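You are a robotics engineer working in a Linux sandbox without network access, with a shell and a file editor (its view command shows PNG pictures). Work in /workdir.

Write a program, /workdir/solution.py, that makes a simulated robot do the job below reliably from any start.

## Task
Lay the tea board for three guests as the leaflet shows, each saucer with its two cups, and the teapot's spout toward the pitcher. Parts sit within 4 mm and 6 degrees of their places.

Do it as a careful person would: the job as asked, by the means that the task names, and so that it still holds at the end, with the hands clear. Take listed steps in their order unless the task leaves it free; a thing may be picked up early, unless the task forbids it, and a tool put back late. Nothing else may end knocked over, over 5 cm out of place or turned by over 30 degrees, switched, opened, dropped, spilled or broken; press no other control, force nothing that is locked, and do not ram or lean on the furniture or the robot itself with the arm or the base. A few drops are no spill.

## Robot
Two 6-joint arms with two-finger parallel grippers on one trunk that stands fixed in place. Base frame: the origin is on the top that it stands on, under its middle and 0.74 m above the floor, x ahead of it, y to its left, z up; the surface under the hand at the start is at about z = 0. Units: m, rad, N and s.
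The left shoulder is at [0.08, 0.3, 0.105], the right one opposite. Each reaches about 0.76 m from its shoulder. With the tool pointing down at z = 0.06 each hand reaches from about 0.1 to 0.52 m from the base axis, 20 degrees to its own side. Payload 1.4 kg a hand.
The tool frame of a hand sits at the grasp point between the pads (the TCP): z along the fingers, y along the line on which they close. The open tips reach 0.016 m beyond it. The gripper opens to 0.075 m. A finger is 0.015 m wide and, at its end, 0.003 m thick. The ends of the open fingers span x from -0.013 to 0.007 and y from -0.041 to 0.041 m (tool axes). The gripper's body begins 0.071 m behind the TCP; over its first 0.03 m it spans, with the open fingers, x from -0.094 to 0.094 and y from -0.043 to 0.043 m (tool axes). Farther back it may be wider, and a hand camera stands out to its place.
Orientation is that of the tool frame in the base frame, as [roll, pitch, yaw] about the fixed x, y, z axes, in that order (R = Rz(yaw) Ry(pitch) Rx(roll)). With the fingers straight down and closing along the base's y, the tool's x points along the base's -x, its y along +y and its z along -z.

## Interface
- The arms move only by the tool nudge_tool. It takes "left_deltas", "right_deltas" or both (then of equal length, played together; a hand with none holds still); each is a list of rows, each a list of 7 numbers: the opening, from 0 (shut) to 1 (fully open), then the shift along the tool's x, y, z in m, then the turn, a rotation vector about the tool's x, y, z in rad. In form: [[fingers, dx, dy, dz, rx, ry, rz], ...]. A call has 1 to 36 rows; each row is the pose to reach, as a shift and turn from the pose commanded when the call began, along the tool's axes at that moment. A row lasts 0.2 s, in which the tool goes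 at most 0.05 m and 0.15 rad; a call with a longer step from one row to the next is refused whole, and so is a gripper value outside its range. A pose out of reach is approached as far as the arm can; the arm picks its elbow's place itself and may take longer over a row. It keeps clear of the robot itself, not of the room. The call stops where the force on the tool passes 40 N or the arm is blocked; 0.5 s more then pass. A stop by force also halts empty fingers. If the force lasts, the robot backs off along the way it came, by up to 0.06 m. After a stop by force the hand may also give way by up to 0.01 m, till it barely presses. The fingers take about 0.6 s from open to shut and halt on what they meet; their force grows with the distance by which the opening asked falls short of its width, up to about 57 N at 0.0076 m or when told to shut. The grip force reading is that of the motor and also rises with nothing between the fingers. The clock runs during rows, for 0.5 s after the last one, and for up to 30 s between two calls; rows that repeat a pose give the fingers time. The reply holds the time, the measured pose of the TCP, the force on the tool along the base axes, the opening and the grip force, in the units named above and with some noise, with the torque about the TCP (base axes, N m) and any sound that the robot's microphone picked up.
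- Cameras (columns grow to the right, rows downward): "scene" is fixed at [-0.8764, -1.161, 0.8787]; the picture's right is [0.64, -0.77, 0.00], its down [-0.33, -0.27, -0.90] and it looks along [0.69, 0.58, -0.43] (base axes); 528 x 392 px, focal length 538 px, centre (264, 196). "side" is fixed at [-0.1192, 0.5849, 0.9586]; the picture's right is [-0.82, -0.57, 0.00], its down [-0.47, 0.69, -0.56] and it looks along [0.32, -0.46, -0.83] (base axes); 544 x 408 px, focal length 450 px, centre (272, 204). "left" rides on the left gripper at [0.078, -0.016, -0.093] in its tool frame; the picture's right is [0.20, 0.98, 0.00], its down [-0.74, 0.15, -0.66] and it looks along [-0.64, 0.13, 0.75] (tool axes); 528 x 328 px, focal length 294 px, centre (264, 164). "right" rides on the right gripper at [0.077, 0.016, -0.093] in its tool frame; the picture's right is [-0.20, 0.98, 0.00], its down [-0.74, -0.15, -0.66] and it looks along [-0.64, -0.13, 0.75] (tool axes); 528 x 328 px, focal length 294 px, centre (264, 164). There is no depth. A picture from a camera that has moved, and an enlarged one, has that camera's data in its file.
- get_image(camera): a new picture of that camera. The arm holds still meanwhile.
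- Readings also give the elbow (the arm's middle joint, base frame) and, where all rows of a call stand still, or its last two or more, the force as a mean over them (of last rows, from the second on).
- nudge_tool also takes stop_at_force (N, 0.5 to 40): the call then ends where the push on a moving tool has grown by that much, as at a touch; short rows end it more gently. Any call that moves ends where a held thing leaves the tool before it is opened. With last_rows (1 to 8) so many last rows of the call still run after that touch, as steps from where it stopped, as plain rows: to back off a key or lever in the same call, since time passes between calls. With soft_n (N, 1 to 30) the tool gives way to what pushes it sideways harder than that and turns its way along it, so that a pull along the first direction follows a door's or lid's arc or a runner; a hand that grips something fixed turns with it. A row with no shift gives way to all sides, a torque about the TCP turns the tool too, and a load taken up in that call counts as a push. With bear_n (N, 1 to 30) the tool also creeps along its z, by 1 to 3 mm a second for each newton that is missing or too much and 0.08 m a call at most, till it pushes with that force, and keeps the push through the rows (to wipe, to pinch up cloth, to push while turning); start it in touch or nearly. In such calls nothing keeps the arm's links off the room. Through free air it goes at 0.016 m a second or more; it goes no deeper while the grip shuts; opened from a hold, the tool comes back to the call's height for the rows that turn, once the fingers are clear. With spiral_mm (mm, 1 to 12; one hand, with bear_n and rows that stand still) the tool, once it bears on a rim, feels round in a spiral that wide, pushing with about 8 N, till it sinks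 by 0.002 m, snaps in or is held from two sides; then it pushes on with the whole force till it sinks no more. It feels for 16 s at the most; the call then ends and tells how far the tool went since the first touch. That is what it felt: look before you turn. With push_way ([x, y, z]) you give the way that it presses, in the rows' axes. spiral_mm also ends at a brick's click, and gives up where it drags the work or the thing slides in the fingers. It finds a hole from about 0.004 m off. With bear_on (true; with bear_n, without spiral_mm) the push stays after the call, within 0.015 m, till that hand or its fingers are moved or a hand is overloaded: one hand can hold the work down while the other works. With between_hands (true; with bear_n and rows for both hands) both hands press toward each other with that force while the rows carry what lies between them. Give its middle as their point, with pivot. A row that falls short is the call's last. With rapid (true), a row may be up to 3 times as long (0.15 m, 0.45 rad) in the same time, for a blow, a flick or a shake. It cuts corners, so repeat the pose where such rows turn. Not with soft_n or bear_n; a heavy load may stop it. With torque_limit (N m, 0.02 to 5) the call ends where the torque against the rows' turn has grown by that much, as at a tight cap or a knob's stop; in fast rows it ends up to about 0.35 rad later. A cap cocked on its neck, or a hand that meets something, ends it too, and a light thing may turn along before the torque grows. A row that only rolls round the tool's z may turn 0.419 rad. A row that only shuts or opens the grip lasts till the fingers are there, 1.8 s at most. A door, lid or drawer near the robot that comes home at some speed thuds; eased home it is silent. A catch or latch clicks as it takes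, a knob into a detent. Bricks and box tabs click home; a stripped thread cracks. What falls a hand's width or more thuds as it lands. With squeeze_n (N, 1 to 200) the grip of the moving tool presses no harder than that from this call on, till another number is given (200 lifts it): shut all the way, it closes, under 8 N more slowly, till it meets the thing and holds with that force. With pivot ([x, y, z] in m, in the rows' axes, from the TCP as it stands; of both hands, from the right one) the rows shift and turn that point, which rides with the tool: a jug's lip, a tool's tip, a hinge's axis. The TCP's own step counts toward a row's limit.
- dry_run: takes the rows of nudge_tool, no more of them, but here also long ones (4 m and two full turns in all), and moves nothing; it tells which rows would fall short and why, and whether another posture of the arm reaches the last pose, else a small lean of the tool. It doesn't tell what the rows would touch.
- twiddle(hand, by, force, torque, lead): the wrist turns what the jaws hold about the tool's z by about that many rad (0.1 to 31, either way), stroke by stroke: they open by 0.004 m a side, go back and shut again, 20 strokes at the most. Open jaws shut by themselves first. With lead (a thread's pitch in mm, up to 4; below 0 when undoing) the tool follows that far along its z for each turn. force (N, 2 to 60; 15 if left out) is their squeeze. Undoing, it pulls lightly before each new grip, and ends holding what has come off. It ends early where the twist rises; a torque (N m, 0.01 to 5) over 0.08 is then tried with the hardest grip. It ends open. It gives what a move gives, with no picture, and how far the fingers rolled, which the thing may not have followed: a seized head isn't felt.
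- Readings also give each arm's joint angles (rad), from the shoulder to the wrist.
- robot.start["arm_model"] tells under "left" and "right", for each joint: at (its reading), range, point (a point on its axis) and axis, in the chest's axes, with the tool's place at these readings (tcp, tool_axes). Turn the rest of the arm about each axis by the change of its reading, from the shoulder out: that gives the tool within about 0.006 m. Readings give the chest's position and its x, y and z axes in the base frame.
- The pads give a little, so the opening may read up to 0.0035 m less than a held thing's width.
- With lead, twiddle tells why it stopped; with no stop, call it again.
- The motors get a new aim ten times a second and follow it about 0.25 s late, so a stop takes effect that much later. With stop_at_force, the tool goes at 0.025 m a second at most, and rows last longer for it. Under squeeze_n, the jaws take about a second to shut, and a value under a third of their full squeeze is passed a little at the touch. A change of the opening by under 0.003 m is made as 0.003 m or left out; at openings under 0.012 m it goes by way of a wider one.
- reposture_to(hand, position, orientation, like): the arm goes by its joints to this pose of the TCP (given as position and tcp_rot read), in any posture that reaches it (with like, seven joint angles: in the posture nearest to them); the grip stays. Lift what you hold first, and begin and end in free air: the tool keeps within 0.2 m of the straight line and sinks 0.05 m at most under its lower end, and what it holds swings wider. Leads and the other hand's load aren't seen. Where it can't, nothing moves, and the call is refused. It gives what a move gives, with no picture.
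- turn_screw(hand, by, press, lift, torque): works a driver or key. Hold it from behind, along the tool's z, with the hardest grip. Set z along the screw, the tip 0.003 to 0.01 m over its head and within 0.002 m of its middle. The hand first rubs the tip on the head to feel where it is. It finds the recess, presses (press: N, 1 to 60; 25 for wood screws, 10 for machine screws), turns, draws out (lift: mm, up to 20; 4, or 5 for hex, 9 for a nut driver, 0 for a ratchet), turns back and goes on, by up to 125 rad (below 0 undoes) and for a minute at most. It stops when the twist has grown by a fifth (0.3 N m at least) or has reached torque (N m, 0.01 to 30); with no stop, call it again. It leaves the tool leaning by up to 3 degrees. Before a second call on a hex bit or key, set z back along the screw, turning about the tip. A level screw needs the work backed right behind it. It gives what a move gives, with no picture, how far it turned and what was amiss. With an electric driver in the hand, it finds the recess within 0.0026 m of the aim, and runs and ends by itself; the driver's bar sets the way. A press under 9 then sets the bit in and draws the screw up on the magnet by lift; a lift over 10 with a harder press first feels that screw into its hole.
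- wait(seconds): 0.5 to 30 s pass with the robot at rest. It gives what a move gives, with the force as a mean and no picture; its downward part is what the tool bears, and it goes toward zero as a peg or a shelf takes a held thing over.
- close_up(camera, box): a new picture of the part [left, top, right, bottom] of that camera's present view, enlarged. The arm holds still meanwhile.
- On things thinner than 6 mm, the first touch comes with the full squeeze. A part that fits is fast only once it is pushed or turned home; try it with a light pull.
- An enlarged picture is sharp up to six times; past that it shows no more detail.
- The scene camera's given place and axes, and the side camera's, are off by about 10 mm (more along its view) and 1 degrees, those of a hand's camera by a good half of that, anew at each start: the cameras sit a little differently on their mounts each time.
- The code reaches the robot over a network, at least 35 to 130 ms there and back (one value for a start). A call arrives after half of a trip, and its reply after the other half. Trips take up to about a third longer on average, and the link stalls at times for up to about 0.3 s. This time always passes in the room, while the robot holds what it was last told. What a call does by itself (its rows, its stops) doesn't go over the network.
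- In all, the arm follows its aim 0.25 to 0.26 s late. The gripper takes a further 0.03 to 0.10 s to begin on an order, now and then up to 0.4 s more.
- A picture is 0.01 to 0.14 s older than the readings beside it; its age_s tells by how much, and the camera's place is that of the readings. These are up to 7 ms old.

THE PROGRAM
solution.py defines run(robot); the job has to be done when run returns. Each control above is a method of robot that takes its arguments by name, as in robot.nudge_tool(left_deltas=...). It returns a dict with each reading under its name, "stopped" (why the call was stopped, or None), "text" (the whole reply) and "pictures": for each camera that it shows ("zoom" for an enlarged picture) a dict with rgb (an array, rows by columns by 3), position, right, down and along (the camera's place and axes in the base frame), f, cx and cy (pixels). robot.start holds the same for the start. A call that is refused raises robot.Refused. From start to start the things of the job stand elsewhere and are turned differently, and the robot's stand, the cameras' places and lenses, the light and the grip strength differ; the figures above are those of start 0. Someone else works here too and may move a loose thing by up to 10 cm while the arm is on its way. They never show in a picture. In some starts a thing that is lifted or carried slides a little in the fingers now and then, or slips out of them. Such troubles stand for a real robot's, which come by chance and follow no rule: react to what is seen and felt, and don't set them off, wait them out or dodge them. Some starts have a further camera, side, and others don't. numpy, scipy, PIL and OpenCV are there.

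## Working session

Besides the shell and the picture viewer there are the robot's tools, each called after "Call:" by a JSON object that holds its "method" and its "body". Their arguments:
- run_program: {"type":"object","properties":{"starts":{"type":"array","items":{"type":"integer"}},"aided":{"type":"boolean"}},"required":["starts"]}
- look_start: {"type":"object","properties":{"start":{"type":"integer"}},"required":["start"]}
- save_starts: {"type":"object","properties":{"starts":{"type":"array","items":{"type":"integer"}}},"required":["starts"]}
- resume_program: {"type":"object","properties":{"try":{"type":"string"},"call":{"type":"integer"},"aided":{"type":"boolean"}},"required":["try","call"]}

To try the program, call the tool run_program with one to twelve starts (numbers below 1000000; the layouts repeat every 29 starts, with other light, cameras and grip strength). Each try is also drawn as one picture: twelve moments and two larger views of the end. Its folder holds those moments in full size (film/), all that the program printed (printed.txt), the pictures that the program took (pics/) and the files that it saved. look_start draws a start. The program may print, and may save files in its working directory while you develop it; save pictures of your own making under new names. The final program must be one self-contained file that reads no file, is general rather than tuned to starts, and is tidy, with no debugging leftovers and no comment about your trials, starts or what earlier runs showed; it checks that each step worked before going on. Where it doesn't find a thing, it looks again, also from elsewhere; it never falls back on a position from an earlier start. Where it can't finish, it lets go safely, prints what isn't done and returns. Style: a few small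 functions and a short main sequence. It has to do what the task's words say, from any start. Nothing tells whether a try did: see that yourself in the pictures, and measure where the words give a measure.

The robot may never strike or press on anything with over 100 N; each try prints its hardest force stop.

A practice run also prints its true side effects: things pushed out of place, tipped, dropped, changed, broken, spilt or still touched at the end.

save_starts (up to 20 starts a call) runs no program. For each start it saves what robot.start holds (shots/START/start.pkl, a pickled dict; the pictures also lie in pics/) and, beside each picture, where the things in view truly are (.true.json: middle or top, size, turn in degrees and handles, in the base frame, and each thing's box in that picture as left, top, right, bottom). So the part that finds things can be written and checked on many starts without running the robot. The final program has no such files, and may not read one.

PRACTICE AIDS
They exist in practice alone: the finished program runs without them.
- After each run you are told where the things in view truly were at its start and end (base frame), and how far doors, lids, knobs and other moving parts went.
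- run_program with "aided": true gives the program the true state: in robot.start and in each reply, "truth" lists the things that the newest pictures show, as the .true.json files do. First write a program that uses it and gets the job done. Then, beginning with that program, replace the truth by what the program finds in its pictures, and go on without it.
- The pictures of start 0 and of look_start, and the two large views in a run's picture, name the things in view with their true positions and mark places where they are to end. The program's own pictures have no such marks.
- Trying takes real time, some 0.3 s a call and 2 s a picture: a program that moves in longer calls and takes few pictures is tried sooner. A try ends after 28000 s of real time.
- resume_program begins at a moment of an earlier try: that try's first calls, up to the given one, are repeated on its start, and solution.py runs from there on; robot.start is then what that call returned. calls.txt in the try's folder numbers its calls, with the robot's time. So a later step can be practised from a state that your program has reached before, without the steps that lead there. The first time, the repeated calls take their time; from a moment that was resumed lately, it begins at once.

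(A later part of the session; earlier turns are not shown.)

```bash
cd /workdir/dev; cat src/p9*; cat hooks.py
```

```text
# ---------------------------------------------------------------- the job

AIM_TO_TAKE = np.array([2 * MM, 2 * MM, 2 * MM, 2 * DEG, 2 * DEG, 2 * DEG])
AIM_TO_PUT = np.array([0.9 * MM, 0.9 * MM, 2.5 * MM, 1 * DEG, 1 * DEG, 0.8 * DEG])
TRIES_TO_ENTER = np.array([(0, 0), (0, 0), (1, 1), (-1, -1), (1, -1), (-1, 1)]) * MM


def mirrored(arm, posture):
    return np.array(posture) * [arm.sign, 1, 1, 1, arm.sign, arm.sign]


class Job:
    """The steps of the job. One arm works at a time, while the other is parked."""

    def __init__(self, robot):
        self.robot, self.world = robot, World()
        self.arms = [Arm(robot, self.world.filter, side) for side in ("left", "right")]
        self.board, *self.parts = self.world.things.values()
        self.busy = None

    def travel(self, arm, posture):
        """Takes an arm to a posture, with the other one out of its way."""
        if self.busy not in (None, arm):
            self.park()
        self.busy = arm
        arm.follow(*plan_route(self.world, arm, posture))

    def park(self):
        if self.busy:
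            self.travel(self.busy, mirrored(self.busy, PARK))
        self.busy = None

    def look(self, arm, *watched, anew=False):
        """Refines what is near by a new picture. Fails if a watched thing, or one on the table, is not there."""
        view = arm.look()
        for thing in self.world.near(arm.pose[:3, 3], watched):
            missed = self.world.track(view, thing, anew and thing in watched) is False
            if missed and thing.held:
                raise Failed(f"the {thing.name} has shifted in the fingers")
            if missed and (thing in watched or thing.parent is None):
                thing.lose()
                self.world.find([thing], [view], 0.45)
                if not arm.load or thing in watched:
                    raise Failed(f"the {thing.name} is not where it was")

    def survey(self):
        """Sweeps both cameras over the table and finds the board, the leaflet and the parts."""
        world, views = self.world, []
        for arm in self.arms:
            world.check_fingers(View(arm, self.robot.start["pictures"][arm.side]))
            for posture in SCAN:
                arm.follow(mirrored(arm, posture))
                views.append(arm.look())
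            arm.opening, arm.table_hue = 1.0, table_hue(views[-len(SCAN):])
        world.find([self.board], views)
        if not self.board.known:
            self.search(self.board)
        world.find_leaflet(views)
        for least in (0.55, 0.25):
            world.find([part for part in self.parts if not part.known], views, least)

    def views_of(self, point, sides, distance=0.3):
        """Pictures of a point from several sides, taken as they are asked for."""
        for arm, posture in lookouts(self.world, self.arms, point, distance)[:sides]:
            self.travel(arm, posture)
            yield arm.look()

    def search(self, thing):
        """Looks for a thing round where it last was, then all over the table."""
        world, views = self.world, []
        aims = [((x, y, 0), 1) for y in np.arange(-0.6, 0.7, 0.2) for x in (0.2, 0.4, 0.6)]
        if thing.seen_at is not None:
            aims.insert(0, (thing.seen_at[:3, 3] * [1, 1, 0], 3))
        for view in (view for aim in aims for view in self.views_of(*aim)):
            views.append(view)
            if self.board.known:
                world.track(view, self.board)
                world.find_on_seat(view, thing)
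            if not thing.known:
                world.find([thing], views[-2:], 0.45)
            if thing.known:
                return
        world.find([thing], views)
        if not thing.known:
            raise Failed(f"the {thing.name} is not to be seen")

    def approach(self, arm, thing, pose, gap):
        """Brings the hand to a pose on a thing, and looks at the thing twice on the way."""
        arm.opening = gap / FULL_GAP
        self.travel(arm, arm.joints(standoff(thing.pose @ pose)))
        self.look(arm, thing, anew=True)
        relief = Relief(self.world.solids(but=None if gap else thing))
        off = length(step_of(inv(arm.pose) @ standoff(thing.pose @ pose)))
        if off > 0.7 or effort(arm, thing.pose @ pose, gap, thing.way_up, relief) == np.inf:
            raise Failed(f"the {thing.name} has to be taken in another way")
        if off > 0.15:
            arm.glide(standoff(thing.pose @ pose))
        try:
            arm.glide(standoff(thing.pose @ pose, 0.4))
            self.look(arm, thing)
            arm.glide(thing.pose @ pose, 0.3)
            arm.creep(thing.pose @ pose, PINCH, AIM_TO_TAKE, 2)
            note("grasp", arm, thing, pose)
            if np.linalg.norm(arm.miss(thing.pose @ pose, PINCH)[:3]) > 4 * MM:
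                raise Failed(f"the fingers can't get at the {thing.name}")
        except Failed:
            arm.withdraw()
            raise

    def take(self, thing, move):
        """Picks a thing up."""
        arm, kind, lift = move.arm, thing.kind, thing.way_up
        self.approach(arm, thing, move.pick, kind.open_gap)
        arm.grip(0)
        if abs(arm.gap - (kind.width - 1) * MM) > 5 * MM:
            arm.grip(kind.open_gap)
            arm.withdraw()
            raise Failed(f"the fingers missed the {thing.name}")
        arm.load = thing
        thing.hold(arm.hand, move.level, move.grip)
        arm.glide(shift(z=lift) @ arm.pose)

    def drag(self, thing):
        """Drags a thing over the table to where it can be taken."""
        arm, press, way = plan_drag(self.world, self.arms, thing)
        self.approach(arm, thing, inv(thing.pose) @ shift(z=6 * MM) @ thing.pose @ press, 0)
        hand = shift(z=-2.5 * MM) @ thing.pose @ press
        arm.glide(hand, 0.2)
        arm.glide(way @ hand, 0.25)
        arm.glide(shift(z=0.02) @ arm.pose)
        thing.local = way @ thing.local
        thing.lose()

    def put(self, arm):
        """Sets the held thing into its seat."""
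        thing = arm.load
        rim, drop = thing.kind.depth * MM, thing.kind.drop * MM

        def hand(height, aside=(0, 0)):
            return shift(*aside, height) @ thing.target @ inv(thing.local)

        self.travel(arm, arm.joints(hand(rim + 0.015)))
        thing.loosen(thing.play())
        self.look(arm, thing, thing.support, anew=True)
        if effort(arm, hand(drop), thing.kind.free_gap, 0, Relief(self.world.solids(but=thing)), below=-MM) == np.inf:
            raise Failed(f"the {thing.name} has slid too far in the fingers")
        for aside in TRIES_TO_ENTER:
            arm.glide(hand(rim + 0.004, aside))
            thing.loosen(thing.play() / 4)
            self.look(arm, thing, thing.support)
            arm.creep(hand(rim + 0.003, aside), thing.local, AIM_TO_PUT, 5)
            note("lower", arm, thing, hand(0))
            entry = max(rim - 0.007, drop)
            if arm.lower(hand(entry, aside), thing.local) < 0.55 * (rim - entry):
                for height in np.linspace(entry, drop, int(np.ceil((entry - drop) / 0.016)) + 1)[1:]:
                    arm.lower(hand(height, aside), thing.local)
                note("release", arm, thing, hand(0))
                return self.let_go(arm, thing.support)
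            note("blocked", arm, thing, hand(0))
            arm.glide(shift(z=0.012) @ arm.pose)
        raise Failed(f"the {thing.name} does not go into its seat")

    def put_aside(self, arm, spot):
        """Sets the held thing down on the table."""
        thing = arm.load
        self.travel(arm, arm.joints(shift(z=0.02) @ spot @ inv(thing.local)))
        thing.loosen(thing.play())
        with suppress(Failed):
            self.look(arm, thing)
        arm.glide(shift(z=0.005) @ spot @ inv(thing.local))
        arm.lower(spot @ inv(thing.local), thing.local)
        self.let_go(arm, None)

    def let_go(self, arm, support):
        """Opens the fingers, draws the hand back and looks at what it has set down."""
        thing, arm.load = arm.load, None
        arm.assume(arm.q)
        thing.release(support)
        arm.grip(thing.kind.free_gap)
        arm.withdraw()
        self.look(arm, thing, anew=True)
        note("placed", arm, thing)

    def free_hand(self):
        """Sets down what a failed step has left in the hand, or takes a shut hand up."""
        arm = self.busy
        if arm and arm.load:
            self.put_aside(arm, nearest_spot(self.world, arm))
        elif arm and arm.opening == 0:
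            arm.withdraw()
            arm.grip(FULL_GAP)

    def advance(self, part):
        """Does the next thing that brings a part nearer to its seat."""
        self.free_hand()
        for thing in self.world.things.values():
            if not thing.known:
                self.search(thing)
        if not part.is_seated():
            top = self.world.top_of(part)
            move = plan_move(self.world, self.arms, top, aside=top is not part)
            if move.cost == np.inf:
                return self.drag(top)
            self.take(top, move)
            if move.spot is not None:
                return self.put_aside(move.arm, move.spot)
            self.put(move.arm)
        if part.is_seated():
            part.bed()

    def lay(self, part):
        """Brings a part to its seat, and tries again where a step fails."""
        trouble = "it does not sit right"
        for _ in range(14):
            try:
                self.advance(part)
            except Failed as failure:
                trouble = failure
                note("trouble", part, trouble)
            if part.placed:
                return
        raise Failed(f"gave up on the {part.name}: {trouble}")

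    def inspect(self):
        """Looks over the laid board, and marks the parts that are no longer in their places."""
        seen = {thing: [] for thing in self.world.things.values()}
        for y in (0.09, -0.09):
            for view in self.views_of(moved(self.board.pose, np.array([[0, y, 0.04]]))[0], 2, 0.26):
                for thing in seen:
                    seen[thing].append(self.world.track(view, thing))
        for part in self.parts:
            if False in seen[part] and True not in seen[part]:
                part.lose()
            part.placed = part.is_seated(allowance=1.4)
        note("inspected", self, seen)

    def finish(self):
        """Lets go of anything that is still held, takes the hands clear and tells what is left."""
        with suppress(Failed):
            self.free_hand()
        with suppress(Failed):
            if self.busy and self.busy.load:
                self.busy.glide(shift(z=-0.3) @ self.busy.pose, stop_at_force=12)
                self.let_go(self.busy, None)
        with suppress(Failed):
            self.park()
        left = [part.name for part in self.parts if not part.placed]
        print("Not in place: " + ", ".join(left) if left else "The tea board is laid.")


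def run(robot):
    job = Job(robot)
    try:
        job.survey()
        for _ in range(3):
            for part in job.parts:
                if not part.placed:
                    job.lay(part)
            job.inspect()
            if all(part.placed for part in job.parts):
                break
    except Failed as trouble:
        print("Stopped:", trouble)
    job.finish()


# ---------------------------------------------------------------- development hooks
import pickle, time, traceback
np.set_printoptions(precision=1, suppress=True, linewidth=200)
cv2.setNumThreads(1)
DEV = dict(calls=0, t=0.0, log=None, tracks=[])


def say(*a):
    if DEV["log"] is None: DEV["log"] = open("log.txt", "w")
    if DEV["tracks"]: print("      see", *DEV["tracks"], file=DEV["log"]); DEV["tracks"].clear()
    if a != ("",): print(f"[{DEV['calls']} {DEV['t']:.0f}s]", *a, flush=True, file=DEV["log"])


def mmdeg(T): return step_of(T) / spread(MM, DEG)
def short(n): return "".join(w[0] for w in n.split()) if " " in n else n
def tilt_of(G): return round(np.arctan2(-G[2, 0], -G[2, 2]) / DEG)


def note(tag, *a):
    if tag == "track":
        v, t, f, first, (turn, shifts) = a; ok = not (f.hits < 0.5 or f.surprise > 40)
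        extra = f"<{'T' if not np.allclose(turn, np.eye(4)) else 'W'}{shifts}:{first.hits:.2f}/{first.surprise:.0f}{mmdeg(pose_of(f.step))}>" if shifts else ""
        DEV["tracks"].append(f"{'' if ok else '!'}{short(t.name)}:{f.count}/{f.hits:.2f}/{f.fill:.1f}/{f.surprise:.0f}{extra}")
    elif tag == "drag": say("DRAG", a[0].name, a[1][0], a[1][-1][:2, 3] * 1e3 if len(a[1]) > 1 else "")
    elif tag == "inspected":
        for t, s in a[1].items():
            if t.support: say("INSPECT", t.name, t.placed, "".join({None: "-", True: "+", False: "!"}[x] for x in s), mmdeg(inv(t.target) @ t.pose))
    elif tag == "play":
        arm, steps, options, r = a
        if r["stopped"] or "spiral_mm" in options or "reach" in r["text"]: say("STOP", r["stopped"], "|", [l for l in r["text"].split("\n") if not l.startswith(("left_", "right_", "time", "chest"))])
    elif tag == "plan":
        t, here, there, m = a
        if m.cost == np.inf: return say("PLAN none", t.name, [min(c.min() for c in e.values()) for e in (here, there)], t.pose[:3, 3] * 1e3)
        say("PLAN", t.name, f"{m.cost:.1f}", m.arm.side, "tilt", tilt_of(t.pose @ m.pick), tilt_of((t.target if m.spot is None else m.spot) @ m.grip), "at", t.pose[:3, 3] * 1e3, "" if m.spot is None else ("spot", m.spot[:2, 3] * 1e3))
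    elif tag == "route":
        if a[2] < 0.012: say("route tight", len(a[1]))
    elif tag == "grasp":
        arm, t, m = a; say("grasp", arm.miss(t.pose @ m, PINCH) / spread(MM, DEG))
    elif tag in ("lower", "blocked", "release"):
        arm, t, h = a; say(tag, arm.miss(h, t.local) / spread(MM, DEG), "F", np.array(DEV["last"][arm.side + "_ft_force"]), f"gap {arm.gap * 1e3:.1f}")
    elif tag == "placed":
        arm, t = a; say("PLACED" if t.is_seated() else "PUT" if t.parent else "ASIDE", t.name, mmdeg(inv(t.target) @ t.pose) if t.parent else "")
    elif tag == "trouble": say("TROUBLE", a[0].name, a[1])
    elif tag == "find" and DEV["calls"] > 70: say("find", a[1].name, f"{a[2]:.2f}", a[3], a[4], a[5][:3, 3] * 1e3)


class Recorder:
    def __init__(self, robot):
        self.robot, self.start, self.Refused = robot, robot.start, robot.Refused
        self.file = open("rec.pkl", "wb"); self.dump("start", {}, robot.start)
    def dump(self, name, kw, r):
        light = dict(r, pictures={c: {k: v for k, v in p.items() if k != "rgb"} for c, p in r.get("pictures", {}).items()})
        pickle.dump((name, kw, light), self.file); self.file.flush()
    def __getattr__(self, name):
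        def call(**kw):
            if DEV["tracks"]: say("")
            r = getattr(self.robot, name)(**kw); DEV["calls"] += 1; DEV["t"] = r.get("time", DEV["t"])
            if name != "get_image": DEV["last"] = r
            self.dump(name, kw, r); return r
        return call


def dump_look(job, arm, seen={}):
    if "looks" not in DEV: DEV["looks"] = open("looks.pkl", "wb")
    pickle.dump(dict(call=DEV["calls"], side=arm.side, q=arm.q, gap=arm.gap, mount=arm.camera.local, camera=arm.camera.pose, hue=arm.table_hue, load=arm.load and arm.load.name, poses={t.name: t.pose for t in job.world.known()}, seen={t.name: v for t, v in seen.items()}), DEV["looks"]); DEV["looks"].flush()


plain_look = Job.look
def dumped_look(job, arm, *a, **k):
    try: return plain_look(job, arm, *a, **k)
    finally: dump_look(job, arm)
Job.look = dumped_look
plain_views = Job.views_of
def dumped_views(job, *a):
    for view in plain_views(job, *a):
        try: yield view
        finally: dump_look(job, view.arm)
Job.views_of = dumped_views
plain_run = run
def run(robot):
    t0 = time.time()
    try: plain_run(Recorder(robot))
    except Exception: say(traceback.format_exc()); print("CRASH", traceback.format_exc()[-200:])
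    say("END real", round(time.time() - t0), "cpu", round(time.process_time()))
```

```bash
cd /workdir/dev; cat src/p1* src/p2_* src/p2b* src/p3*
```

```text
"""Lays the tea board for three guests, as the leaflet shows.

The hand cameras find every part by its colour and fit a model of its edges.
One Kalman filter holds the parts' poses and the errors of both arms, so each
picture also calibrates the arm that took it.
"""
from contextlib import suppress
from dataclasses import dataclass
from functools import cache, cached_property
from itertools import product

import cv2
import numpy as np
from scipy.sparse.csgraph import dijkstra
from scipy.spatial import ConvexHull
from scipy.spatial.transform import Rotation

MM = 0.001
DEG = np.pi / 180
X_AXIS, Y_AXIS, Z_AXIS = range(3)


class Failed(Exception):
    """A step did not work."""


# ---------------------------------------------------------------- poses

def unit(v):
    return v / np.maximum(np.linalg.norm(v, axis=-1, keepdims=True), 1e-12)


def shift(x=0.0, y=0.0, z=0.0):
    T = np.tile(np.eye(4), np.broadcast(x, y, z).shape + (1, 1))
    T[..., 0, 3], T[..., 1, 3], T[..., 2, 3] = x, y, z
    return T


def spin(axis, angle):
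    T = np.tile(np.eye(4), np.shape(angle) + (1, 1))
    i, j = (axis + 1) % 3, (axis + 2) % 3
    T[..., i, i] = T[..., j, j] = np.cos(angle)
    T[..., j, i], T[..., i, j] = np.sin(angle), -np.sin(angle)
    return T


def flat(x, y, z=0.0, yaw=0.0):
    return shift(x, y, z) @ spin(Z_AXIS, yaw)


def frame(position, axes):
    T = shift(*position)
    T[:3, :3] = axes
    return T


def pose_of(step):
    """The pose given by a shift and a rotation vector."""
    return frame(step[:3], Rotation.from_rotvec(step[3:]).as_matrix())


def step_of(T):
    return np.r_[T[:3, 3], Rotation.from_matrix(T[:3, :3]).as_rotvec()]


def inv(T):
    return np.linalg.inv(T)


def moved(T, points):
    """Points (n, 3) carried by one pose or by each of several."""
    return points @ np.swapaxes(T[..., :3, :3], -1, -2) + T[..., None, :3, 3]


def adjoint(T):
    """Turns a small step in the frame T into one in T's parent frame."""
    R = T[:3, :3]
    return np.block([[R, np.cross(T[:3, 3], R.T).T], [np.zeros((3, 3)), R]])


def heading(T):
    return np.arctan2(T[1, 0] - T[0, 1], T[0, 0] + T[1, 1])


def spread(length, angle):
    return np.repeat([length, angle], 3)


def about(T, sigma):
    """The covariance of small steps that have these spreads in the frame T."""
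    return adjoint(T) * np.square(sigma) @ adjoint(T).T


# ---------------------------------------------------------------- shapes (sizes given in mm)

class Sweep:
    """A profile of (offset, z) points swept round a rectangle of half sides `core`."""

    def __init__(self, profile, core=(0, 0), at=(0, 0), cut=False, lip=None):
        self.profile, self.core, self.at = (np.array(v, float) * MM for v in (profile, core, (*at, 0)))
        self.cut, self.lip = cut, lip
        sides = np.diff(self.profile, axis=0)
        normals = np.vstack([[0, -1], unit(sides[:, ::-1] * [1, -1]), [0, 1]])
        sharp = np.sum(normals[1:] * normals[:-1], 1) < 0.83
        blend = unit(normals[1:] + normals[:-1])
        section = [[*self.profile[0], 0, -1]]
        for k, side in enumerate(sides):
            ends = [[*self.profile[j], *(normals[k + 1] if sharp[j] else blend[j])] for j in (k, k + 1)]
            section += list(np.linspace(*ends, int(np.linalg.norm(side) / (2 * MM)) + 2))
        section = np.array(section + [[*self.profile[-1], 0, 1]])
        self.grid, outward = self._sweep(section[:, :2])
        self.normals = np.dstack([outward * section[:, 2:3], 0 * outward[..., :1] + section[:, 3:]])
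        rings = self._sweep(self.profile[sharp])[0]
        self.creases = rings.reshape(-1, 3), unit(np.roll(rings, 1, 0) - np.roll(rings, -1, 0)).reshape(-1, 3)
        self.lumps = [self.grid.reshape(-1, 3)]

    def _sweep(self, section):
        corners = self.core * [(1, 1), (-1, 1), (-1, -1), (1, -1), (1, 1)]
        ring = []
        for k in range(4):
            arc = np.linspace(k, k + 1, 16, endpoint=False) * np.pi / 2
            count = int(self.core[k % 2] / MM)
            ring += [(*corners[k], angle) for angle in arc]
            ring += [(*p, (k + 1) * np.pi / 2) for p in np.linspace(corners[k], corners[k + 1], count, endpoint=False)]
        ring = np.array(ring)[:, None]
        outward = np.dstack([np.cos(ring[..., 2]), np.sin(ring[..., 2])])
        points = np.dstack([ring[..., :2] + outward * section[:, :1], 0 * ring[..., :1] + section[:, 1:]])
        points[..., :2] += outward * self._bulge(points)[..., None]
        return points + self.at, outward

    def _bulge(self, X):
        """How far a pouring lip (reach, half angle, height where it begins) stands out toward +x."""
        if self.lip is None:
            return np.zeros(X.shape[:-1])
        reach, angle, foot = self.lip
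        around = np.exp(-(np.arctan2(X[..., 1], X[..., 0]) / angle) ** 2)
        up = np.clip((X[..., 2] - foot * MM) / (self.profile[:, 1].max() - foot * MM), 0, 1.1)
        return reach * MM * around * up ** 2

    @cached_property
    def _table(self):
        """Signed distances to the profile on a fine grid: its corner, its cell size and the values."""
        cell = 0.2 * MM
        corner = np.array([-3 * MM, self.profile[:, 1].min() - 3 * MM])
        closed = np.vstack([[-4 * MM, self.profile[0, 1]], self.profile, [-4 * MM, self.profile[-1, 1]]])
        outline = (closed - corner) / cell
        solid = np.zeros(outline.max(0).astype(int)[::-1] + 16, np.uint8)
        cv2.fillPoly(solid, [np.round(outline * 16).astype(np.int32)], 1, shift=4)
        outside, inside = (cv2.distanceTransform(m, cv2.DIST_L2, 5) for m in (1 - solid, solid))
        return corner, cell, (outside - np.maximum(inside - 1, 0)) * cell

    def distance(self, X):
        corner, cell, table = self._table
        X = X - self.at
        x, y = np.abs(X[..., 0]) - self.core[0], np.abs(X[..., 1]) - self.core[1]
        offset = np.hypot(np.maximum(x, 0), np.maximum(y, 0)) - self._bulge(X)
        u, v = (offset - corner[0]) / cell, (X[..., 2] - corner[1]) / cell
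        col, row = np.clip(u, 0, table.shape[1] - 1), np.clip(v, 0, table.shape[0] - 1)
        return table[(row + 0.5).astype(int), (col + 0.5).astype(int)] + np.hypot(u - col, v - row) * cell


class Tube:
    """A bent round bar through (x, z, radius) points."""
    cut = False
    creases = np.zeros((0, 3)), np.zeros((0, 3))

    def __init__(self, path):
        self.path = np.array(path, float) * MM
        fine = np.vstack([np.linspace(a, b, 6, endpoint=False) for a, b in zip(self.path, self.path[1:])]
                         + [self.path[-1]])
        dx, dz = unit(np.gradient(fine[:, :2], axis=0)).T
        angle = np.linspace(0, 2 * np.pi, 16, endpoint=False)[:, None]
        self.normals = np.dstack([-dz * np.cos(angle), np.sin(angle) + 0 * dx, dx * np.cos(angle)])
        self.grid = np.c_[fine[:, 0], 0 * dx, fine[:, 1]] + self.normals * fine[:, 2:]
        self.lumps = [self.grid[:, k:k + 7].reshape(-1, 3) for k in range(0, len(fine) - 1, 6)]

    def distance(self, X):
        gaps = []
        for start, step in zip(self.path, np.diff(self.path, axis=0)):
            x, z = X[..., 0] - start[0], X[..., 2] - start[1]
            t = np.clip((x * step[0] + z * step[1]) / (step[:2] @ step[:2]), 0, 1)
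            axis = np.sqrt((x - t * step[0]) ** 2 + X[..., 1] ** 2 + (z - t * step[1]) ** 2)
            gaps.append(axis - start[2] - t * step[2])
        return np.min(gaps, 0)


class Bar:
    """A solid through rectangular sections (z, x0, x1, y0, y1)."""
    grid = None

    def __init__(self, sections, cut=False):
        self.sections, self.cut = np.array(sections, float) * MM, cut
        corners = np.stack([self.sections[:, [i, j, 0]] for i, j in ((1, 3), (2, 3), (2, 4), (1, 4))])
        along = unit(np.diff(corners, axis=1))
        sharp = np.r_[True, np.sum(along[:, 1:] * along[:, :-1], -1).min(0) < 0.8, True]
        ends = [pair for line in corners for pair in zip(line, line[1:])]
        ends += [pair for k in range(4) for pair in zip(corners[k - 1, sharp], corners[k, sharp])]
        lines = [np.linspace(a, b, int(np.linalg.norm(b - a) / (1.5 * MM)) + 2) for a, b in ends]
        self.creases = np.vstack(lines), np.vstack([unit(np.gradient(line, axis=0)) for line in lines])
        self.lumps = [self.creases[0]]

    def distance(self, X):
        x, y, z = np.moveaxis(X, -1, 0)
        heights = self.sections[:, 0]
        x0, x1, y0, y1 = (np.interp(z, heights, side) for side in self.sections.T[1:])
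        beyond = np.maximum([x0 - x, y0 - y, heights[0] - z], [x - x1, y - y1, z - heights[-1]])
        return np.linalg.norm(np.maximum(beyond, 0), axis=0) + np.minimum(beyond.max(0), 0)


class Shape:
    """Solids joined, and cut out, in the order given."""

    def __init__(self, *solids):
        self.solids = solids
        lumps = [lump for solid in solids if not solid.cut for lump in solid.lumps]
        self.lumps = [lump[ConvexHull(lump).vertices] for lump in lumps]
        self.clouds = [np.vstack([thinned(lump, 3 * MM), hull]) for lump, hull in zip(lumps, self.lumps)]
        points = np.vstack(lumps)
        self.low, self.high = points.min(0), points.max(0)
        self.middle, self.radius = (self.low + self.high) / 2, np.linalg.norm(self.high - self.low) / 2
        self.skin, self.foot = thinned(points, 7 * MM), np.abs(points[points[:, 2] < self.low[2] + MM, :2]).max(0)
        self.creases = self._on_surface(*(np.vstack(c) for c in zip(*(solid.creases for solid in solids))))

    def distance(self, X):
        gap = np.inf
        for solid in self.solids:
            gap = np.maximum(gap, -solid.distance(X)) if solid.cut else np.minimum(gap, solid.distance(X))
        return gap

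    def _on_surface(self, points, tangents):
        keep = np.abs(self.distance(points)) < 0.4 * MM
        return points[keep], tangents[keep]

    def edges(self, eye):
        """Points and tangents of the creases and of the outline that is seen from eye."""
        found = [self.creases]
        for solid in self.solids:
            if solid.grid is None:
                continue
            both = np.dstack([solid.grid, solid.normals])
            facing = np.sum((eye - solid.grid) * solid.normals, -1)
            for a, b in ((np.s_[1:], np.s_[:-1]), (np.s_[:, 1:], np.s_[:, :-1]), (0, -1)):
                turns = facing[a] * facing[b] < 0
                share = facing[a][turns] / (facing[a] - facing[b])[turns]
                point, normal = np.hsplit(both[a][turns] + share[:, None] * (both[b] - both[a])[turns], 2)
                found.append((point, unit(np.cross(normal, eye - point))))
        outline = [np.vstack(c) for c in zip(*found[1:])]
        found = [self.creases, self._on_surface(*outline)] if outline else found
        return tuple(np.vstack(c) for c in zip(*found))

    def hides(self, points, eye):
        """Which of the points lie behind this shape as seen from eye."""
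        rays = unit(eye - points) + 1e-9
        a, b = (self.low - 2 * MM - points) / rays, (self.high + 2 * MM - points) / rays
        t, end = np.maximum(np.minimum(a, b).max(1), 0), np.maximum(a, b).min(1)
        hidden, stride = np.zeros(len(points), bool), np.arange(6) * 0.8 * MM
        k = np.flatnonzero(t < end)
        while len(k):
            gap = self.distance(points[k, None] + (t[k, None] + stride)[..., None] * rays[k, None])
            hidden[k] = gap.min(1) < -0.4 * MM
            t[k] += stride[-1] + np.maximum(gap[:, -1], stride[1])
            k = k[~hidden[k] & (t[k] < end[k])]
        return hidden


def one_per_cell(points, cell):
    keys = np.floor(points / cell).astype(np.int64) @ 4096 ** np.arange(points.shape[1])
    return np.unique(keys, return_index=True)[1]


def thinned(points, cell):
    return points[one_per_cell(points, cell)]


def crust(low, high, step=14):
    """Points all over the faces of a box."""
    sides = [np.linspace(a, b, int((b - a) / step) + 2) for a, b in zip(low, high)]
    points = np.stack(np.meshgrid(*sides), -1).reshape(-1, 3)
    return points[((points == low) | (points == high)).any(1)] * MM


def slab(half_x, half_y, profile, **options):
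    """A rectangle whose corners are rounded by the largest offset in its profile."""
    radius = max(offset for offset, _ in profile)
    return Sweep(profile, (half_x - radius, half_y - radius), **options)


def pocket(at, half_x, half_y, radius, floor, top, bevel):
    profile = [(radius, floor), (radius, top - bevel), (radius + bevel, top), (radius + bevel, top + 1)]
    return Sweep(profile, (half_x - radius, half_y - radius), at, cut=True)


def well(at, radius, floor, top, bevel):
    return pocket(at, radius, radius, radius, floor, top, bevel)


def peg(sections, x=0.0, cut=False):
    """A square bar through (z, half side) sections."""
    return Bar([(z, x - half, x + half, -half, half) for z, half in sections], cut)


def board_shape():
    saucers = [pocket((-60, y), 25.8, 49.8, 17.8, 20.5, 25, 1.5) for y in (-113, 0, 113)]
    return Shape(slab(100, 180, [(17, 0), (17, 23), (15, 25)]), *saucers, well((42, -118), 24, 20, 25, 1.5),
                 pocket((42, 25), 29.8, 62.8, 11.6, 8, 25, 1.5), pocket((42, 140), 33.7, 15.7, 6, 14, 25, 1.5))


def grate_shape():
    slots = [Bar([(z, x - 1.7, x + 1.7, -17.6, 17.6) for z in (-1, 17.7)], cut=True)
             for x in (-51, -42, -33, 33, 42, 51)]
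    return Shape(slab(62.1, 29.1, [(6.3, 0), (7.4, 1.2), (7.4, 6.2), (10.9, 6.2), (10.9, 16.6), (10, 17.5)]),
                 well((0, 0), 22.7, 13, 17.5, 0.8), *slots)


def teapot_shape():
    body = [(20.6, 0), (21.6, 1), (21.6, 5.7), (28.6, 9), (36, 19), (37.4, 29), (35.6, 38), (31.1, 46), (26, 50.8),
            (26, 60.8), (21.8, 60.8), (21.8, 51), (30, 38), (30, 22), (18, 8)]
    handle = [(-31, 43), (-48.5, 51.5), (-60.4, 42.8), (-60.9, 33.4), (-55.2, 23.3), (-45.9, 19.2), (-33, 16.7)]
    spout = [(34, 23.8, 7.8), (48.1, 30.2, 6.3), (54.2, 43.6, 5), (64.3, 56.2, 3.6)]
    return Shape(Sweep(body), Tube([(x, z, 3.6) for x, z in handle]), Tube(spout))


def scoop_shape():
    outline = [(84.4, 6.3, 4.9), (98, 11.1, 4.8), (127.6, 11.2, 0.8), (138, 6, -6)]
    walls = [Bar([(z, -6, top, *sorted((side * y, side * (y - 2.3)))) for z, y, top in outline[:3]])
             for side in (-1, 1)]
    return Shape(peg(HANDLE), Bar([(z, -6, -2.2, -y, y) for z, y, _ in outline]), *walls)


def finger_shape(side, extra=0.0):
    sections = [(-58, -72, 6.8, 2.8, 24.5), (-38, -49.3, 6.8, 1.8, 17.1), (-18, -32, 6.6, 0.7, 8.5),
                (2, -14.7, 6.3, -0.3, 4.1), (13.9 + extra, -4.7, 6, 0, 2.6)]
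    return Shape(Bar([(z, x0 - extra, x1 + extra, *sorted((side * (y0 - extra), side * (y1 + extra))))
                      for z, x0, x1, y0, y1 in sections]))


HANDLE = [(0, 4), (2, 6), (84.3, 6)]
SHAPES = {
    "board": board_shape(),
    "pan": Shape(slab(62.1, 29, [(10.7, 0), (10.7, 28.9), (9.9, 29.7), (7.9, 29.7), (7.9, 3.4)])),
    "grate": grate_shape(),
    "teapot": teapot_shape(),
    "infuser": Shape(Sweep([(19.3, 0), (21.3, 2.5), (21.3, 38), (26, 38), (26, 46.9), (24.9, 48), (17.9, 48),
                            (17.9, 2)])),
    "lid": Shape(Sweep([(15, 0), (17.3, 2.2), (17.3, 7), (26, 7), (26, 10.2), (16.8, 14.9), (6.4, 17.4), (7.1, 20),
                        (7.1, 29.6), (4, 32)])),
    "pitcher": Shape(Sweep([(23.1, 0), (23.1, 6.1), (26.9, 13), (28.4, 20), (28.6, 65.8), (25.2, 65.8), (25, 22),
                            (19.6, 8.5)], lip=(5.8, 0.31, 45))),
    "strainer": Shape(Sweep([(22.4, 0), (23.8, 1.2), (23.8, 7), (28.9, 7), (28.9, 19), (26.2, 19), (17.1, 3.3)])),
    "block": Shape(slab(33, 15, [(5.5, 0), (5.5, 49), (4.5, 50)]),
                   *(peg([(10, 6.4), (48.4, 6.4), (50, 8), (51, 8)], x, cut=True) for x in (-18, 18))),
    "scoop": scoop_shape(),
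    "brush": Shape(peg(HANDLE), Sweep([(5.2, 84), (5.2, 96), (5.7, 110), (4, 121), (0.8, 130)])),
    "saucer": Shape(slab(49.1, 25.1, [(17.1, 0), (17.1, 12.6), (15.6, 14.1)]),
                    well((-27, 0), 12, 9.2, 14.1, 1.1), well((22, 0), 15, 9.2, 14.1, 1.1)),
    "aroma cup": Shape(Sweep([(11.3, 0), (11.3, 5.6), (15.4, 13.4), (15.8, 49), (14.8, 50), (13.1, 50), (13, 18),
                              (9, 9)])),
    "tasting cup": Shape(Sweep([(14.4, 0), (14.4, 6.4), (21.7, 13.8), (23, 20), (23.5, 29.5), (20.8, 29.5), (17, 14),
                                (11.7, 7)])),
}
TINTED = {"brush": Shape(peg([(0, 6), (96, 6)]))}
FINGERS = {side: finger_shape(side) for side in (-1, 1)}
FINGER_SCREENS = {side: finger_shape(side, extra=1.5) for side in (-1, 1)}
FINGER_BODIES = {side: np.vstack([thinned(shape.lumps[0], 3 * MM), shape.skin]) for side, shape in FINGERS.items()}
PALM = Shape(Bar([(z, -94, 10, -62, 62) for z in (-90, -56)]))
HAND_BODY = np.vstack([crust((-94, -45, -101), (8, 45, -68)), crust((-80, -35, -205), (-8, 35, -95), 20),
                       crust((-8, -22, -150), (80, 22, -115), 20)])
FOREARM_BODY = crust((-30, -35, 20), (280, 35, 95), 35)
CAMERA_BODY = crust((-14, -11, -25), (14, 11, 2), 8)
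LEAFLET = Shape(Bar([(0, -3, 150, -215, 215), (280, 115, 150, -215, 215)]))
FOOT = Shape(slab(36, 100, [(2, 0), (2, 4)]), Sweep([(45, 0), (45, 150)]))
POLE = Shape(Sweep([(50, 0), (50, 40)], at=(-5, 0)), Tube([(-5, 30, 32), (-5, 80, 32), (-60, 400, 32)]))
PARKED_ARM = Shape(Sweep([(65, -9), (65, 500)], core=(170, 0), at=(165, 0)))


# ---------------------------------------------------------------- kinematics

UPPER_ARM, FOREARM, WRIST = 0.264, (0.245, 0.06), 0.074
SHOULDER = (0.02, 0.105)
JOINTS = [(shift(z=SHOULDER[1]), Z_AXIS), (shift(SHOULDER[0]), Y_AXIS), (shift(z=UPPER_ARM), Y_AXIS),
          (shift(FOREARM[0], 0, FOREARM[1]), Y_AXIS), (shift(WRIST), Z_AXIS), (shift(), X_AXIS)]
TOOL = shift(0.1663, 0, -0.044) @ spin(Y_AXIS, np.pi / 2)
LIMITS = np.array([[-2.5, -1.5, -1.08, -1.53, -1.5, -2.05], [2.5, 2.05, 1.48, 1.53, 1.5, 2.05]])


def forward(q):
    """The frames of the six links and of the tool, from the arm's foot."""
    T, frames = np.eye(4), []
    for k, (offset, axis) in enumerate(JOINTS):
        T = T @ offset @ spin(axis, q[..., k])
        frames.append(T)
    return np.stack(frames + [T @ TOOL], -3)


def inverse(T):
    """Joint angles for tool poses T; out of reach, the arm is stretched toward them."""
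    T = T @ inv(TOOL)
    swing = np.arctan2(T[..., 1, 3], T[..., 0, 3])
    T = spin(Z_AXIS, -swing) @ T
    side = np.arcsin(np.clip(T[..., 1, 0], -1, 1))
    pitch = (np.arctan2(-T[..., 2, 0], T[..., 0, 0]) + np.pi / 2) % (2 * np.pi) - np.pi / 2
    roll = np.arctan2(-T[..., 1, 2], T[..., 1, 1])
    out = T[..., 0, 3] - SHOULDER[0] - WRIST * np.cos(pitch)
    up = T[..., 2, 3] - SHOULDER[1] + WRIST * np.sin(pitch)
    forearm = np.hypot(*FOREARM)
    cos_bend = (out ** 2 + up ** 2 - UPPER_ARM ** 2 - forearm ** 2) / (2 * UPPER_ARM * forearm)
    bend = np.arccos(np.clip(cos_bend, -1, 1))
    shoulder = np.arctan2(out, up) - np.arctan2(forearm * np.sin(bend), UPPER_ARM + forearm * np.cos(bend))
    elbow = bend - np.arctan2(*FOREARM)
    return np.stack([swing, shoulder, elbow, pitch - shoulder - elbow, side, roll], -1)


def leeway(q):
    """How far the joints are from their limits."""
    return np.minimum(q - LIMITS[0], LIMITS[1] - q).min(-1)
```

```bash
cd /workdir/dev; cat src/p4* src/p5*; cat tr.py ov.py ed.py; ls ../runs
```

```text
# ---------------------------------------------------------------- pictures

def tones(rgb, blur=0.8):
    """Brightness and two hues on a log scale, which shade and colour cast only shift."""
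    mix = np.array([[0.33, 0.33, 0.33], [1.2, -1.2, 0], [0.6, 0.6, -1.2]], np.float32)
    return cv2.transform(np.log(cv2.GaussianBlur(rgb.astype(np.float32), (0, 0), blur) + 12), mix)


TABLE, GREY, YELLOW, RED, GREEN, BLUE, DARK = range(7)


def table_hue(views):
    """The commonest hue in the brighter half of the pictures."""
    samples = [tones(view.rgb)[::4, ::4].reshape(-1, 3) for view in views]
    hues = np.vstack([s[s[:, 0] > np.median(s[:, 0]), 1:] for s in samples])
    counts, red, yellow = np.histogram2d(*hues.T, 200, [(-1, 1)] * 2)
    i, j = np.unravel_index(cv2.GaussianBlur(counts, (0, 0), 2).argmax(), counts.shape)
    return np.array([red[i], yellow[j]])


class View:
    """A hand camera's picture and the posture it was taken in. Points are in the camera's frame."""

    def __init__(self, arm, picture):
        self.arm, self.q, self.gap = arm, arm.q, arm.gap
        self.rgb, self.focal = picture["rgb"], picture["f"]
        self.centre = np.array([picture["cx"], picture["cy"]]) - 0.5
        self.size = np.array(self.rgb.shape[1::-1])

    @cached_property
    def colours(self):
        """Each pixel's colour class, judged against the table's hue."""
        hues = tones(self.rgb, 1.0)[..., 1:] - self.arm.table_hue
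        table = hues[np.abs(hues).max(-1) < 0.06]
        red, yellow = np.moveaxis(hues - (np.median(table, 0) if len(table) > 5000 else 0), -1, 0)
        red = red - 0.25 * yellow
        tests = [self.rgb.max(-1) < 14, yellow < -0.45, red < -0.12, red > 0.08, yellow > 0.18, yellow < -0.1]
        return np.select(tests, [DARK, BLUE, GREEN, RED, YELLOW, GREY], TABLE).astype(np.uint8)

    def pixels(self, points):
        return self.centre + self.focal * points[..., :2] / np.maximum(points[..., 2:], 0.01)

    def contains(self, points):
        pixels = self.pixels(points)
        return (points[..., 2] > 0.02) & (pixels > 3).all(-1) & (pixels < self.size - 4).all(-1)

    def silhouette(self, shapes):
        mask = np.zeros(self.rgb.shape[:2], np.uint8)
        for shape, pose in shapes:
            for lump in shape.lumps:
                points = moved(pose, lump)
                if self.contains(points).any():
                    hull = cv2.convexHull(np.round(self.pixels(points[points[:, 2] > 0.01])).astype(np.int32))
                    cv2.fillConvexPoly(mask, hull, 1)
        return mask > 0

    def edges(self, shape, pose, screens):
        """The shape's edge points and tangents, in its own frame, that no screen (shape, pose) hides."""
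        eye = inv(pose)[:3, 3]
        points, tangents = shape.edges(eye)
        seen = moved(pose, points)
        k = np.flatnonzero(self.contains(seen) & (np.abs(np.sum(tangents * unit(eye - points), 1)) < 0.97))
        k = k[one_per_cell(np.c_[self.pixels(seen[k]), seen[k, 2] * 1000], 3.0)]
        k = k[~shape.hides(points[k], eye)]
        k = k[one_per_cell(self.pixels(seen[k]), 3.0)]
        for screen, place in screens:
            back = inv(place)
            k = k[~screen.hides(moved(back, seen[k]), back[:3, 3])]
        return points[k], tangents[k]

    def linearise(self, pose, points, tangents):
        """Pixels, normals across the edges, and how the pixels move with a step of the pose."""
        seen, along = moved(pose, points), tangents @ pose[:3, :3].T
        slope = seen[:, :2] / seen[:, 2:]
        along = along[:, :2] - slope * along[:, 2:]
        by_shift = np.dstack([np.tile(np.eye(2), (len(seen), 1, 1)), -slope]) @ pose[:3, :3]
        by_shift *= self.focal / seen[:, 2, None, None]
        return self.pixels(seen), unit(along[:, ::-1] * [-1, 1]), np.dstack([by_shift, np.cross(points[:, None], by_shift)])


class Patch:
    """The part of a view round some pixels."""

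    def __init__(self, view, pixels, border):
        self.corner = np.maximum(pixels.min(0) - border, 0).astype(int)
        (left, top), (right, bottom) = self.corner, (pixels.max(0) + border).astype(int)
        self.tones = tones(view.rgb[top:bottom, left:right])

    def search(self, pixels, normals, motion, prior):
        """The step within the prior that lays the most edge points on edges, by guided sampling."""
        rng = np.random.default_rng(0)
        some = rng.permutation(len(pixels))[:250]
        root = np.linalg.cholesky(prior)
        motion = (motion[some] @ root).reshape(-1, 6).T
        way = np.round(np.arctan2(normals[some, 1], normals[some, 0]) * 8 / np.pi).astype(int) % 8
        maps, last = self._edge_maps(), np.array(self.tones.shape[1::-1]) - 1
        mean, scatter = np.zeros(6), np.eye(6)
        for width, count in ((7, 1500), (7, 600), (3, 500), (3, 400), (3, 300), (1, 300), (1, 300)):
            tries = np.vstack([mean, mean + rng.standard_normal((count, 6)) @ np.linalg.cholesky(scatter).T])
            at = pixels[some] - self.corner + 0.5 + (tries @ motion).reshape(count + 1, -1, 2)
            at = np.clip(at, 0, last).astype(int)
            score = 0.3 * maps[width][way, at[..., 1], at[..., 0]].sum(1) - 0.5 * np.sum(tries ** 2, 1)
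            best = tries[np.argsort(-score)[:24]]
            mean, scatter = best[:12].mean(0), 1.3 * np.cov(best.T) + 0.08 * scatter
        return root @ mean

    def _edge_maps(self):
        """Edge strength in eight directions, widened by each of three amounts."""
        gx, gy = (cv2.Sobel(self.tones, -1, k, 1 - k, scale=1 / 8) for k in (1, 0))
        xx, xy, yy = (cv2.GaussianBlur(np.einsum("ijk,ijk->ij", a, b), (0, 0), 0.8) for a, b in ((gx, gx), (gx, gy), (gy, gy)))
        c, s = (f(np.arange(8, dtype=np.float32) * np.pi / 8)[:, None, None] for f in (np.cos, np.sin))
        maps = np.sqrt(np.maximum(xx * c * c + 2 * xy * c * s + yy * s * s, 0))
        maps = np.maximum(maps - 1.3 * np.roll(maps, 4, 0), 0)
        maps /= maps + 0.03
        return {w: np.array([cv2.GaussianBlur(cv2.dilate(m, np.ones((w, w))), (0, 0), w / 2) for m in maps])
                for w in (7, 3, 1)}

    def match(self, pixels, normals, width):
        """For each edge point, the offset across it to the likeliest edge, and how clear that is."""
        across = np.arange(-11, 12) / 2
        profile = 0
        for aside in (-1.3, 0, 1.3):
            at = (pixels - self.corner + aside * normals[:, ::-1] * [-1, 1])[:, None] + across[:, None] * normals[:, None]
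            profile += cv2.remap(self.tones, at.astype(np.float32), None, cv2.INTER_CUBIC, borderMode=cv2.BORDER_REPLICATE)
        strength = np.linalg.norm(profile[:, 2:] - profile[:, :-2], axis=-1) / 3
        before, here, after = strength[:, :-2], strength[:, 1:-1], strength[:, 2:]
        merit = ((here >= before) & (here > after)) * (here / (here + 0.05)) ** 2 * np.exp(-(across[2:-2] / width) ** 2 / 2)
        pick = np.arange(len(pixels)), merit.argmax(1)
        before, here, after = before[pick], here[pick], after[pick]
        fine = np.clip((before - after) / np.minimum(before - 2 * here + after, -1e-9), -1, 1) / 4
        return across[2:-2][pick[1]] + fine, (merit[pick] > 0) * np.clip((here - 0.01) / 0.04, 0, 1)


@dataclass
class Fit:
    """A shape fitted to a picture: the step from the expected pose, and what the edges say about it."""
    step: np.ndarray
    info: np.ndarray
    pull: np.ndarray
    count: int
    hits: float
    fill: float = 0.0
    spill: float = 0.0
    surprise: float = 0.0


def fit_edges(view, shape, pose, prior, screens):
    """Fits the shape near pose; None if too little of it is in view."""
    step = np.zeros(6)
    edges = view.edges(shape, pose, screens)
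    if len(edges[0]) < 20:
        return None
    pixels, normals, motion = view.linearise(pose, *edges)
    doubt = np.sqrt(np.einsum("nij,jk,nik->n", motion, prior, motion).mean())
    patch = Patch(view, pixels, 12 + 2.5 * doubt)
    if doubt > 2:
        step = patch.search(pixels, normals, motion, prior)
        edges = view.edges(shape, pose @ pose_of(step), screens)
        if len(edges[0]) < 20:
            return None
    stiffness = np.linalg.inv(prior)
    for width in (2.5, 2, 1.5, 1.2, 1.2):
        pixels, normals, motion = view.linearise(pose @ pose_of(step), *edges)
        rows = np.einsum("ni,nij->nj", normals, motion)
        offset, clear = patch.match(pixels, normals, width)
        weighted = rows.T * clear / (1 + (offset / (0.6 * width)) ** 2)
        info, pull = weighted @ rows, weighted @ (offset + rows @ step)
        step = np.linalg.solve(info + stiffness, pull)
    return Fit(step, info, pull, len(offset), np.mean(np.minimum(2 * clear, 1) * np.exp(-(offset / 1.2) ** 4)))


# ---------------------------------------------------------------- estimates

class Filter:
    """A Kalman filter over the small errors of its members' poses."""

    def __init__(self):
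        self.members, self.cov = [], np.zeros((0, 0))

    def join(self, member, size):
        self.members.append(member)
        self.cov = np.pad(self.cov, (0, size))
        return slice(len(self.cov) - size, len(self.cov))

    def reset(self, span, cov):
        self.cov[span], self.cov[:, span] = 0, 0
        self.cov[span, span] = cov

    def replace(self, span, rows):
        """The errors in span become these combinations of all errors."""
        self.cov[span] = rows @ self.cov
        self.cov[:, span] = self.cov @ rows.T

    def update(self, rows, info, pull):
        """Takes in a measurement of rows @ errors, given by its information matrix and vector."""
        link = self.cov @ rows.T
        gain = link @ np.linalg.inv(np.eye(len(rows)) + info @ rows @ link)
        self.cov -= gain @ info @ link.T
        self.cov = (self.cov + self.cov.T) / 2
        step = gain @ pull
        for member in self.members:
            member.correct(step[member.span])


class Frame:
    """An uncertain pose, fixed to a parent frame or to the room."""

    def __init__(self, filter, local, sigma, parent=None):
        self.filter, self.local, self.sigma, self.parent = filter, local, sigma, parent
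        self.span = filter.join(self, len(sigma))
        self.doubt_anew()

    def doubt_anew(self):
        self.filter.reset(self.span, np.diag(self.sigma ** 2))

    def correct(self, step):
        self.local = self.local @ pose_of(step)

    def loosen(self, cov):
        self.filter.cov[self.span, self.span] += cov

    def rehang(self, parent):
        """Fixes the frame, where it is, to another parent."""
        self.filter.replace(self.span, self.motion_from(parent))
        self.local, self.parent = (inv(parent.pose) if parent else np.eye(4)) @ self.pose, parent

    @property
    def pose(self):
        return self.parent.pose @ self.local if self.parent else self.local

    def motion(self):
        """How the filter's errors move this frame in the room."""
        rows = self.parent.motion() if self.parent else np.zeros((6, len(self.filter.cov)))
        rows[:, self.span] = self._own_motion()
        return rows

    def _own_motion(self):
        return adjoint(self.pose)

    def motion_from(self, other):
        """How the filter's errors move this frame against another, along its own axes."""
        return adjoint(inv(self.pose)) @ (self.motion() - (other.motion() if other else 0))


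class Chain(Frame):
    """An arm's tool frame: the joints' readings plus their offsets and their sag under weight."""

    def __init__(self, filter, foot):
        self.errors, self.q = np.zeros(10), np.zeros(6)
        super().__init__(filter, None, np.r_[[2 * DEG] * 6, 0.015, 0.015, 0.04, 0.04], foot)
        self.set(self.q)

    def set(self, q):
        self.q, self.links = q, forward(q + self.slack(q))
        self.local = self.links[6]

    def slack(self, q):
        return self._by_error(q) @ self.errors

    @staticmethod
    def _by_error(q):
        links = forward(q)
        weight = links[..., 6:, :3, :] @ [-0.04, 0, -0.1, 1]
        axes = links[..., [1, 2, 3, 4], :, :] @ np.eye(4)[[axis for _, axis in JOINTS[1:5]], :, None]
        levers = np.cross(weight - links[..., 1:5, :3, 3], axes[..., :3, 0])[..., None, :, 2]
        return np.concatenate([np.eye(6) + 0 * levers[..., :1], np.eye(6)[:, 1:5] * levers], -1)

    def correct(self, step):
        self.errors = self.errors + step
        self.set(self.q)

    def _own_motion(self):
        links = self.parent.pose @ self.links
        axes = np.array([link[:3, axis] for link, (_, axis) in zip(links, JOINTS)])
        return np.c_[np.cross(links[:6, :3, 3], axes), axes].T @ self._by_error(self.q)


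"""tr.py run first last word...: calls with the truth of things"""
from replay import *
np.set_printoptions(precision=1,suppress=True,linewidth=200)
R=records('/workdir/runs/'+sys.argv[1])
for k in range(int(sys.argv[2]),int(sys.argv[3])+1):
    n,kw,r=R[k]; T=[t for t in r.get('truth',[]) if any(w in t['name'] for w in sys.argv[4:])]; s=''
    for h in('left','right'):
        if h+'_deltas' in kw: s=f"{len(kw[h+'_deltas'])} {np.array(kw[h+'_deltas'][-1])*[1,1e3,1e3,1e3,57,57,57]} p{np.array(r[h+'_position'])*1e3} F{np.array(r[h+'_ft_force'])} g{r[h+'_finger_gap']*1e3:.1f}"
    print(k,s or n,*[f"{t['name'].split()[-1]}{[round(c*1e3) for c in t['centre']]} y{t['yaw']:.0f} t{t['tilt']} z{[round(c*1e3) for c in t['foot_top_z']]}" for t in T] if n=='get_image' else '')
"""ov.py run call[:thing]... : overlays from looks.pkl, enlarged round a thing"""
import sys,pickle,types; from core import *; from mont import mont,Image; from replay import records,files
def looks(run):
    f=open(f'{run}/looks.pkl','rb'); out={}
    while True:
        try: l=pickle.load(f); out[l['call']]=l
        except EOFError: return out
def scene(run,l,R):
    W=World(); p=dict(next(iter(R[l['call']][2]['pictures'].values())),rgb=np.array(Image.open(files(run)[l['call']]))[...,:3])
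    arm=types.SimpleNamespace(q=l['q'],gap=l['gap'],table_hue=l['hue'],camera=types.SimpleNamespace(pose=l['camera'],local=l['mount']))
    for n,T in l['poses'].items(): W.things[n].local,W.things[n].known=T,True
    return W,View(arm,p)
def draw(W,v,focus=None,size=640,marks=True):
    back=inv(v.arm.camera.pose); c,s=np.zeros(2),size/528; h=int(size*328/528)
    if focus:
        t=W.things[focus]; u=v.pixels(moved(back@t.pose,t.shape.skin)); w=np.ptp(u,axis=0).max()*1.25+20; s=size/w; c=(u.min(0)+u.max(0))/2-w/2; h=size
    g=(v.rgb/max(np.percentile(v.rgb,99),60)).clip(0,1)**0.6*255
    im=cv2.warpAffine(g.astype('u1'),np.array([[s,0,-c[0]*s],[0,s,-c[1]*s]]),(size,h),flags=cv2.INTER_CUBIC)
    for t in W.known() if marks else []:
        T=back@t.pose
        if not v.contains(moved(T,t.shape.skin)).any(): continue
        for u in (v.pixels(moved(T,v.edges(t.shape,T,W.screens(v,t))[0]))-c)*s: cv2.circle(im,(int(u[0]*16),int(u[1]*16)),14,(255,255,0) if t.name==focus else (0,255,255),-1,cv2.LINE_AA,4)
    return im
if __name__=='__main__':
    run='/workdir/runs/'+sys.argv[1]; L=looks(run); R=records(run); ims=[]
    for a in sys.argv[2:]:
        c,_,f=a.partition(':'); raw=c.endswith('r'); c=min(L,key=lambda k:abs(k-int(c.rstrip('r')))); im=draw(*scene(run,L[c],R),f.replace('_',' ') or None,marks=not raw); cv2.putText(im,str(c),(5,20),0,.7,(255,0,255),2); ims.append(im)
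    Image.fromarray(mont(ims,2 if len(ims)<5 else 3)).save('a.png')
def sub(f,*pairs):
    p='/workdir/dev/'+(f if '/' in f or f.endswith('.py') else [x for x in __import__('glob').glob('/workdir/dev/src/'+f+'_*.py')][0][13:]); s=open(p).read()
    for a,b in zip(pairs[::2],pairs[1::2]):
        assert s.count(a)==1,(s.count(a),a); s=s.replace(a,b)
    open(p,'w').write(s)
def between(f,a,b,new):
    p=__import__('glob').glob('/workdir/dev/src/'+f+'_*.py')[0]; s=open(p).read(); i=s.index(a); j=s.index(b,i) if b else len(s); open(p,'w').write(s[:i]+new+s[j:])
003_start4
004_start0
005_start0
006_start0
006_start1
006_start2
006_start3
007_start2
008_start0
009_start0
009_start13
010_start13
011_start0
011_start3
012_start1
012_start10
012_start11
012_start12
012_start13
012_start2
012_start4
012_start5
012_start7
012_start9
013_start14
013_start15
013_start16
013_start17
013_start18
013_start19
013_start20
013_start21
013_start22
013_start23
013_start6
013_start8
014_start24
014_start25
014_start26
014_start27
014_start28
015_start0
015_start6
015_start9
016_start0
016_start6
016_start9
017_start0
018_start1
018_start2
019_start1
019_start13
020_start0
021_start1
021_start2
```

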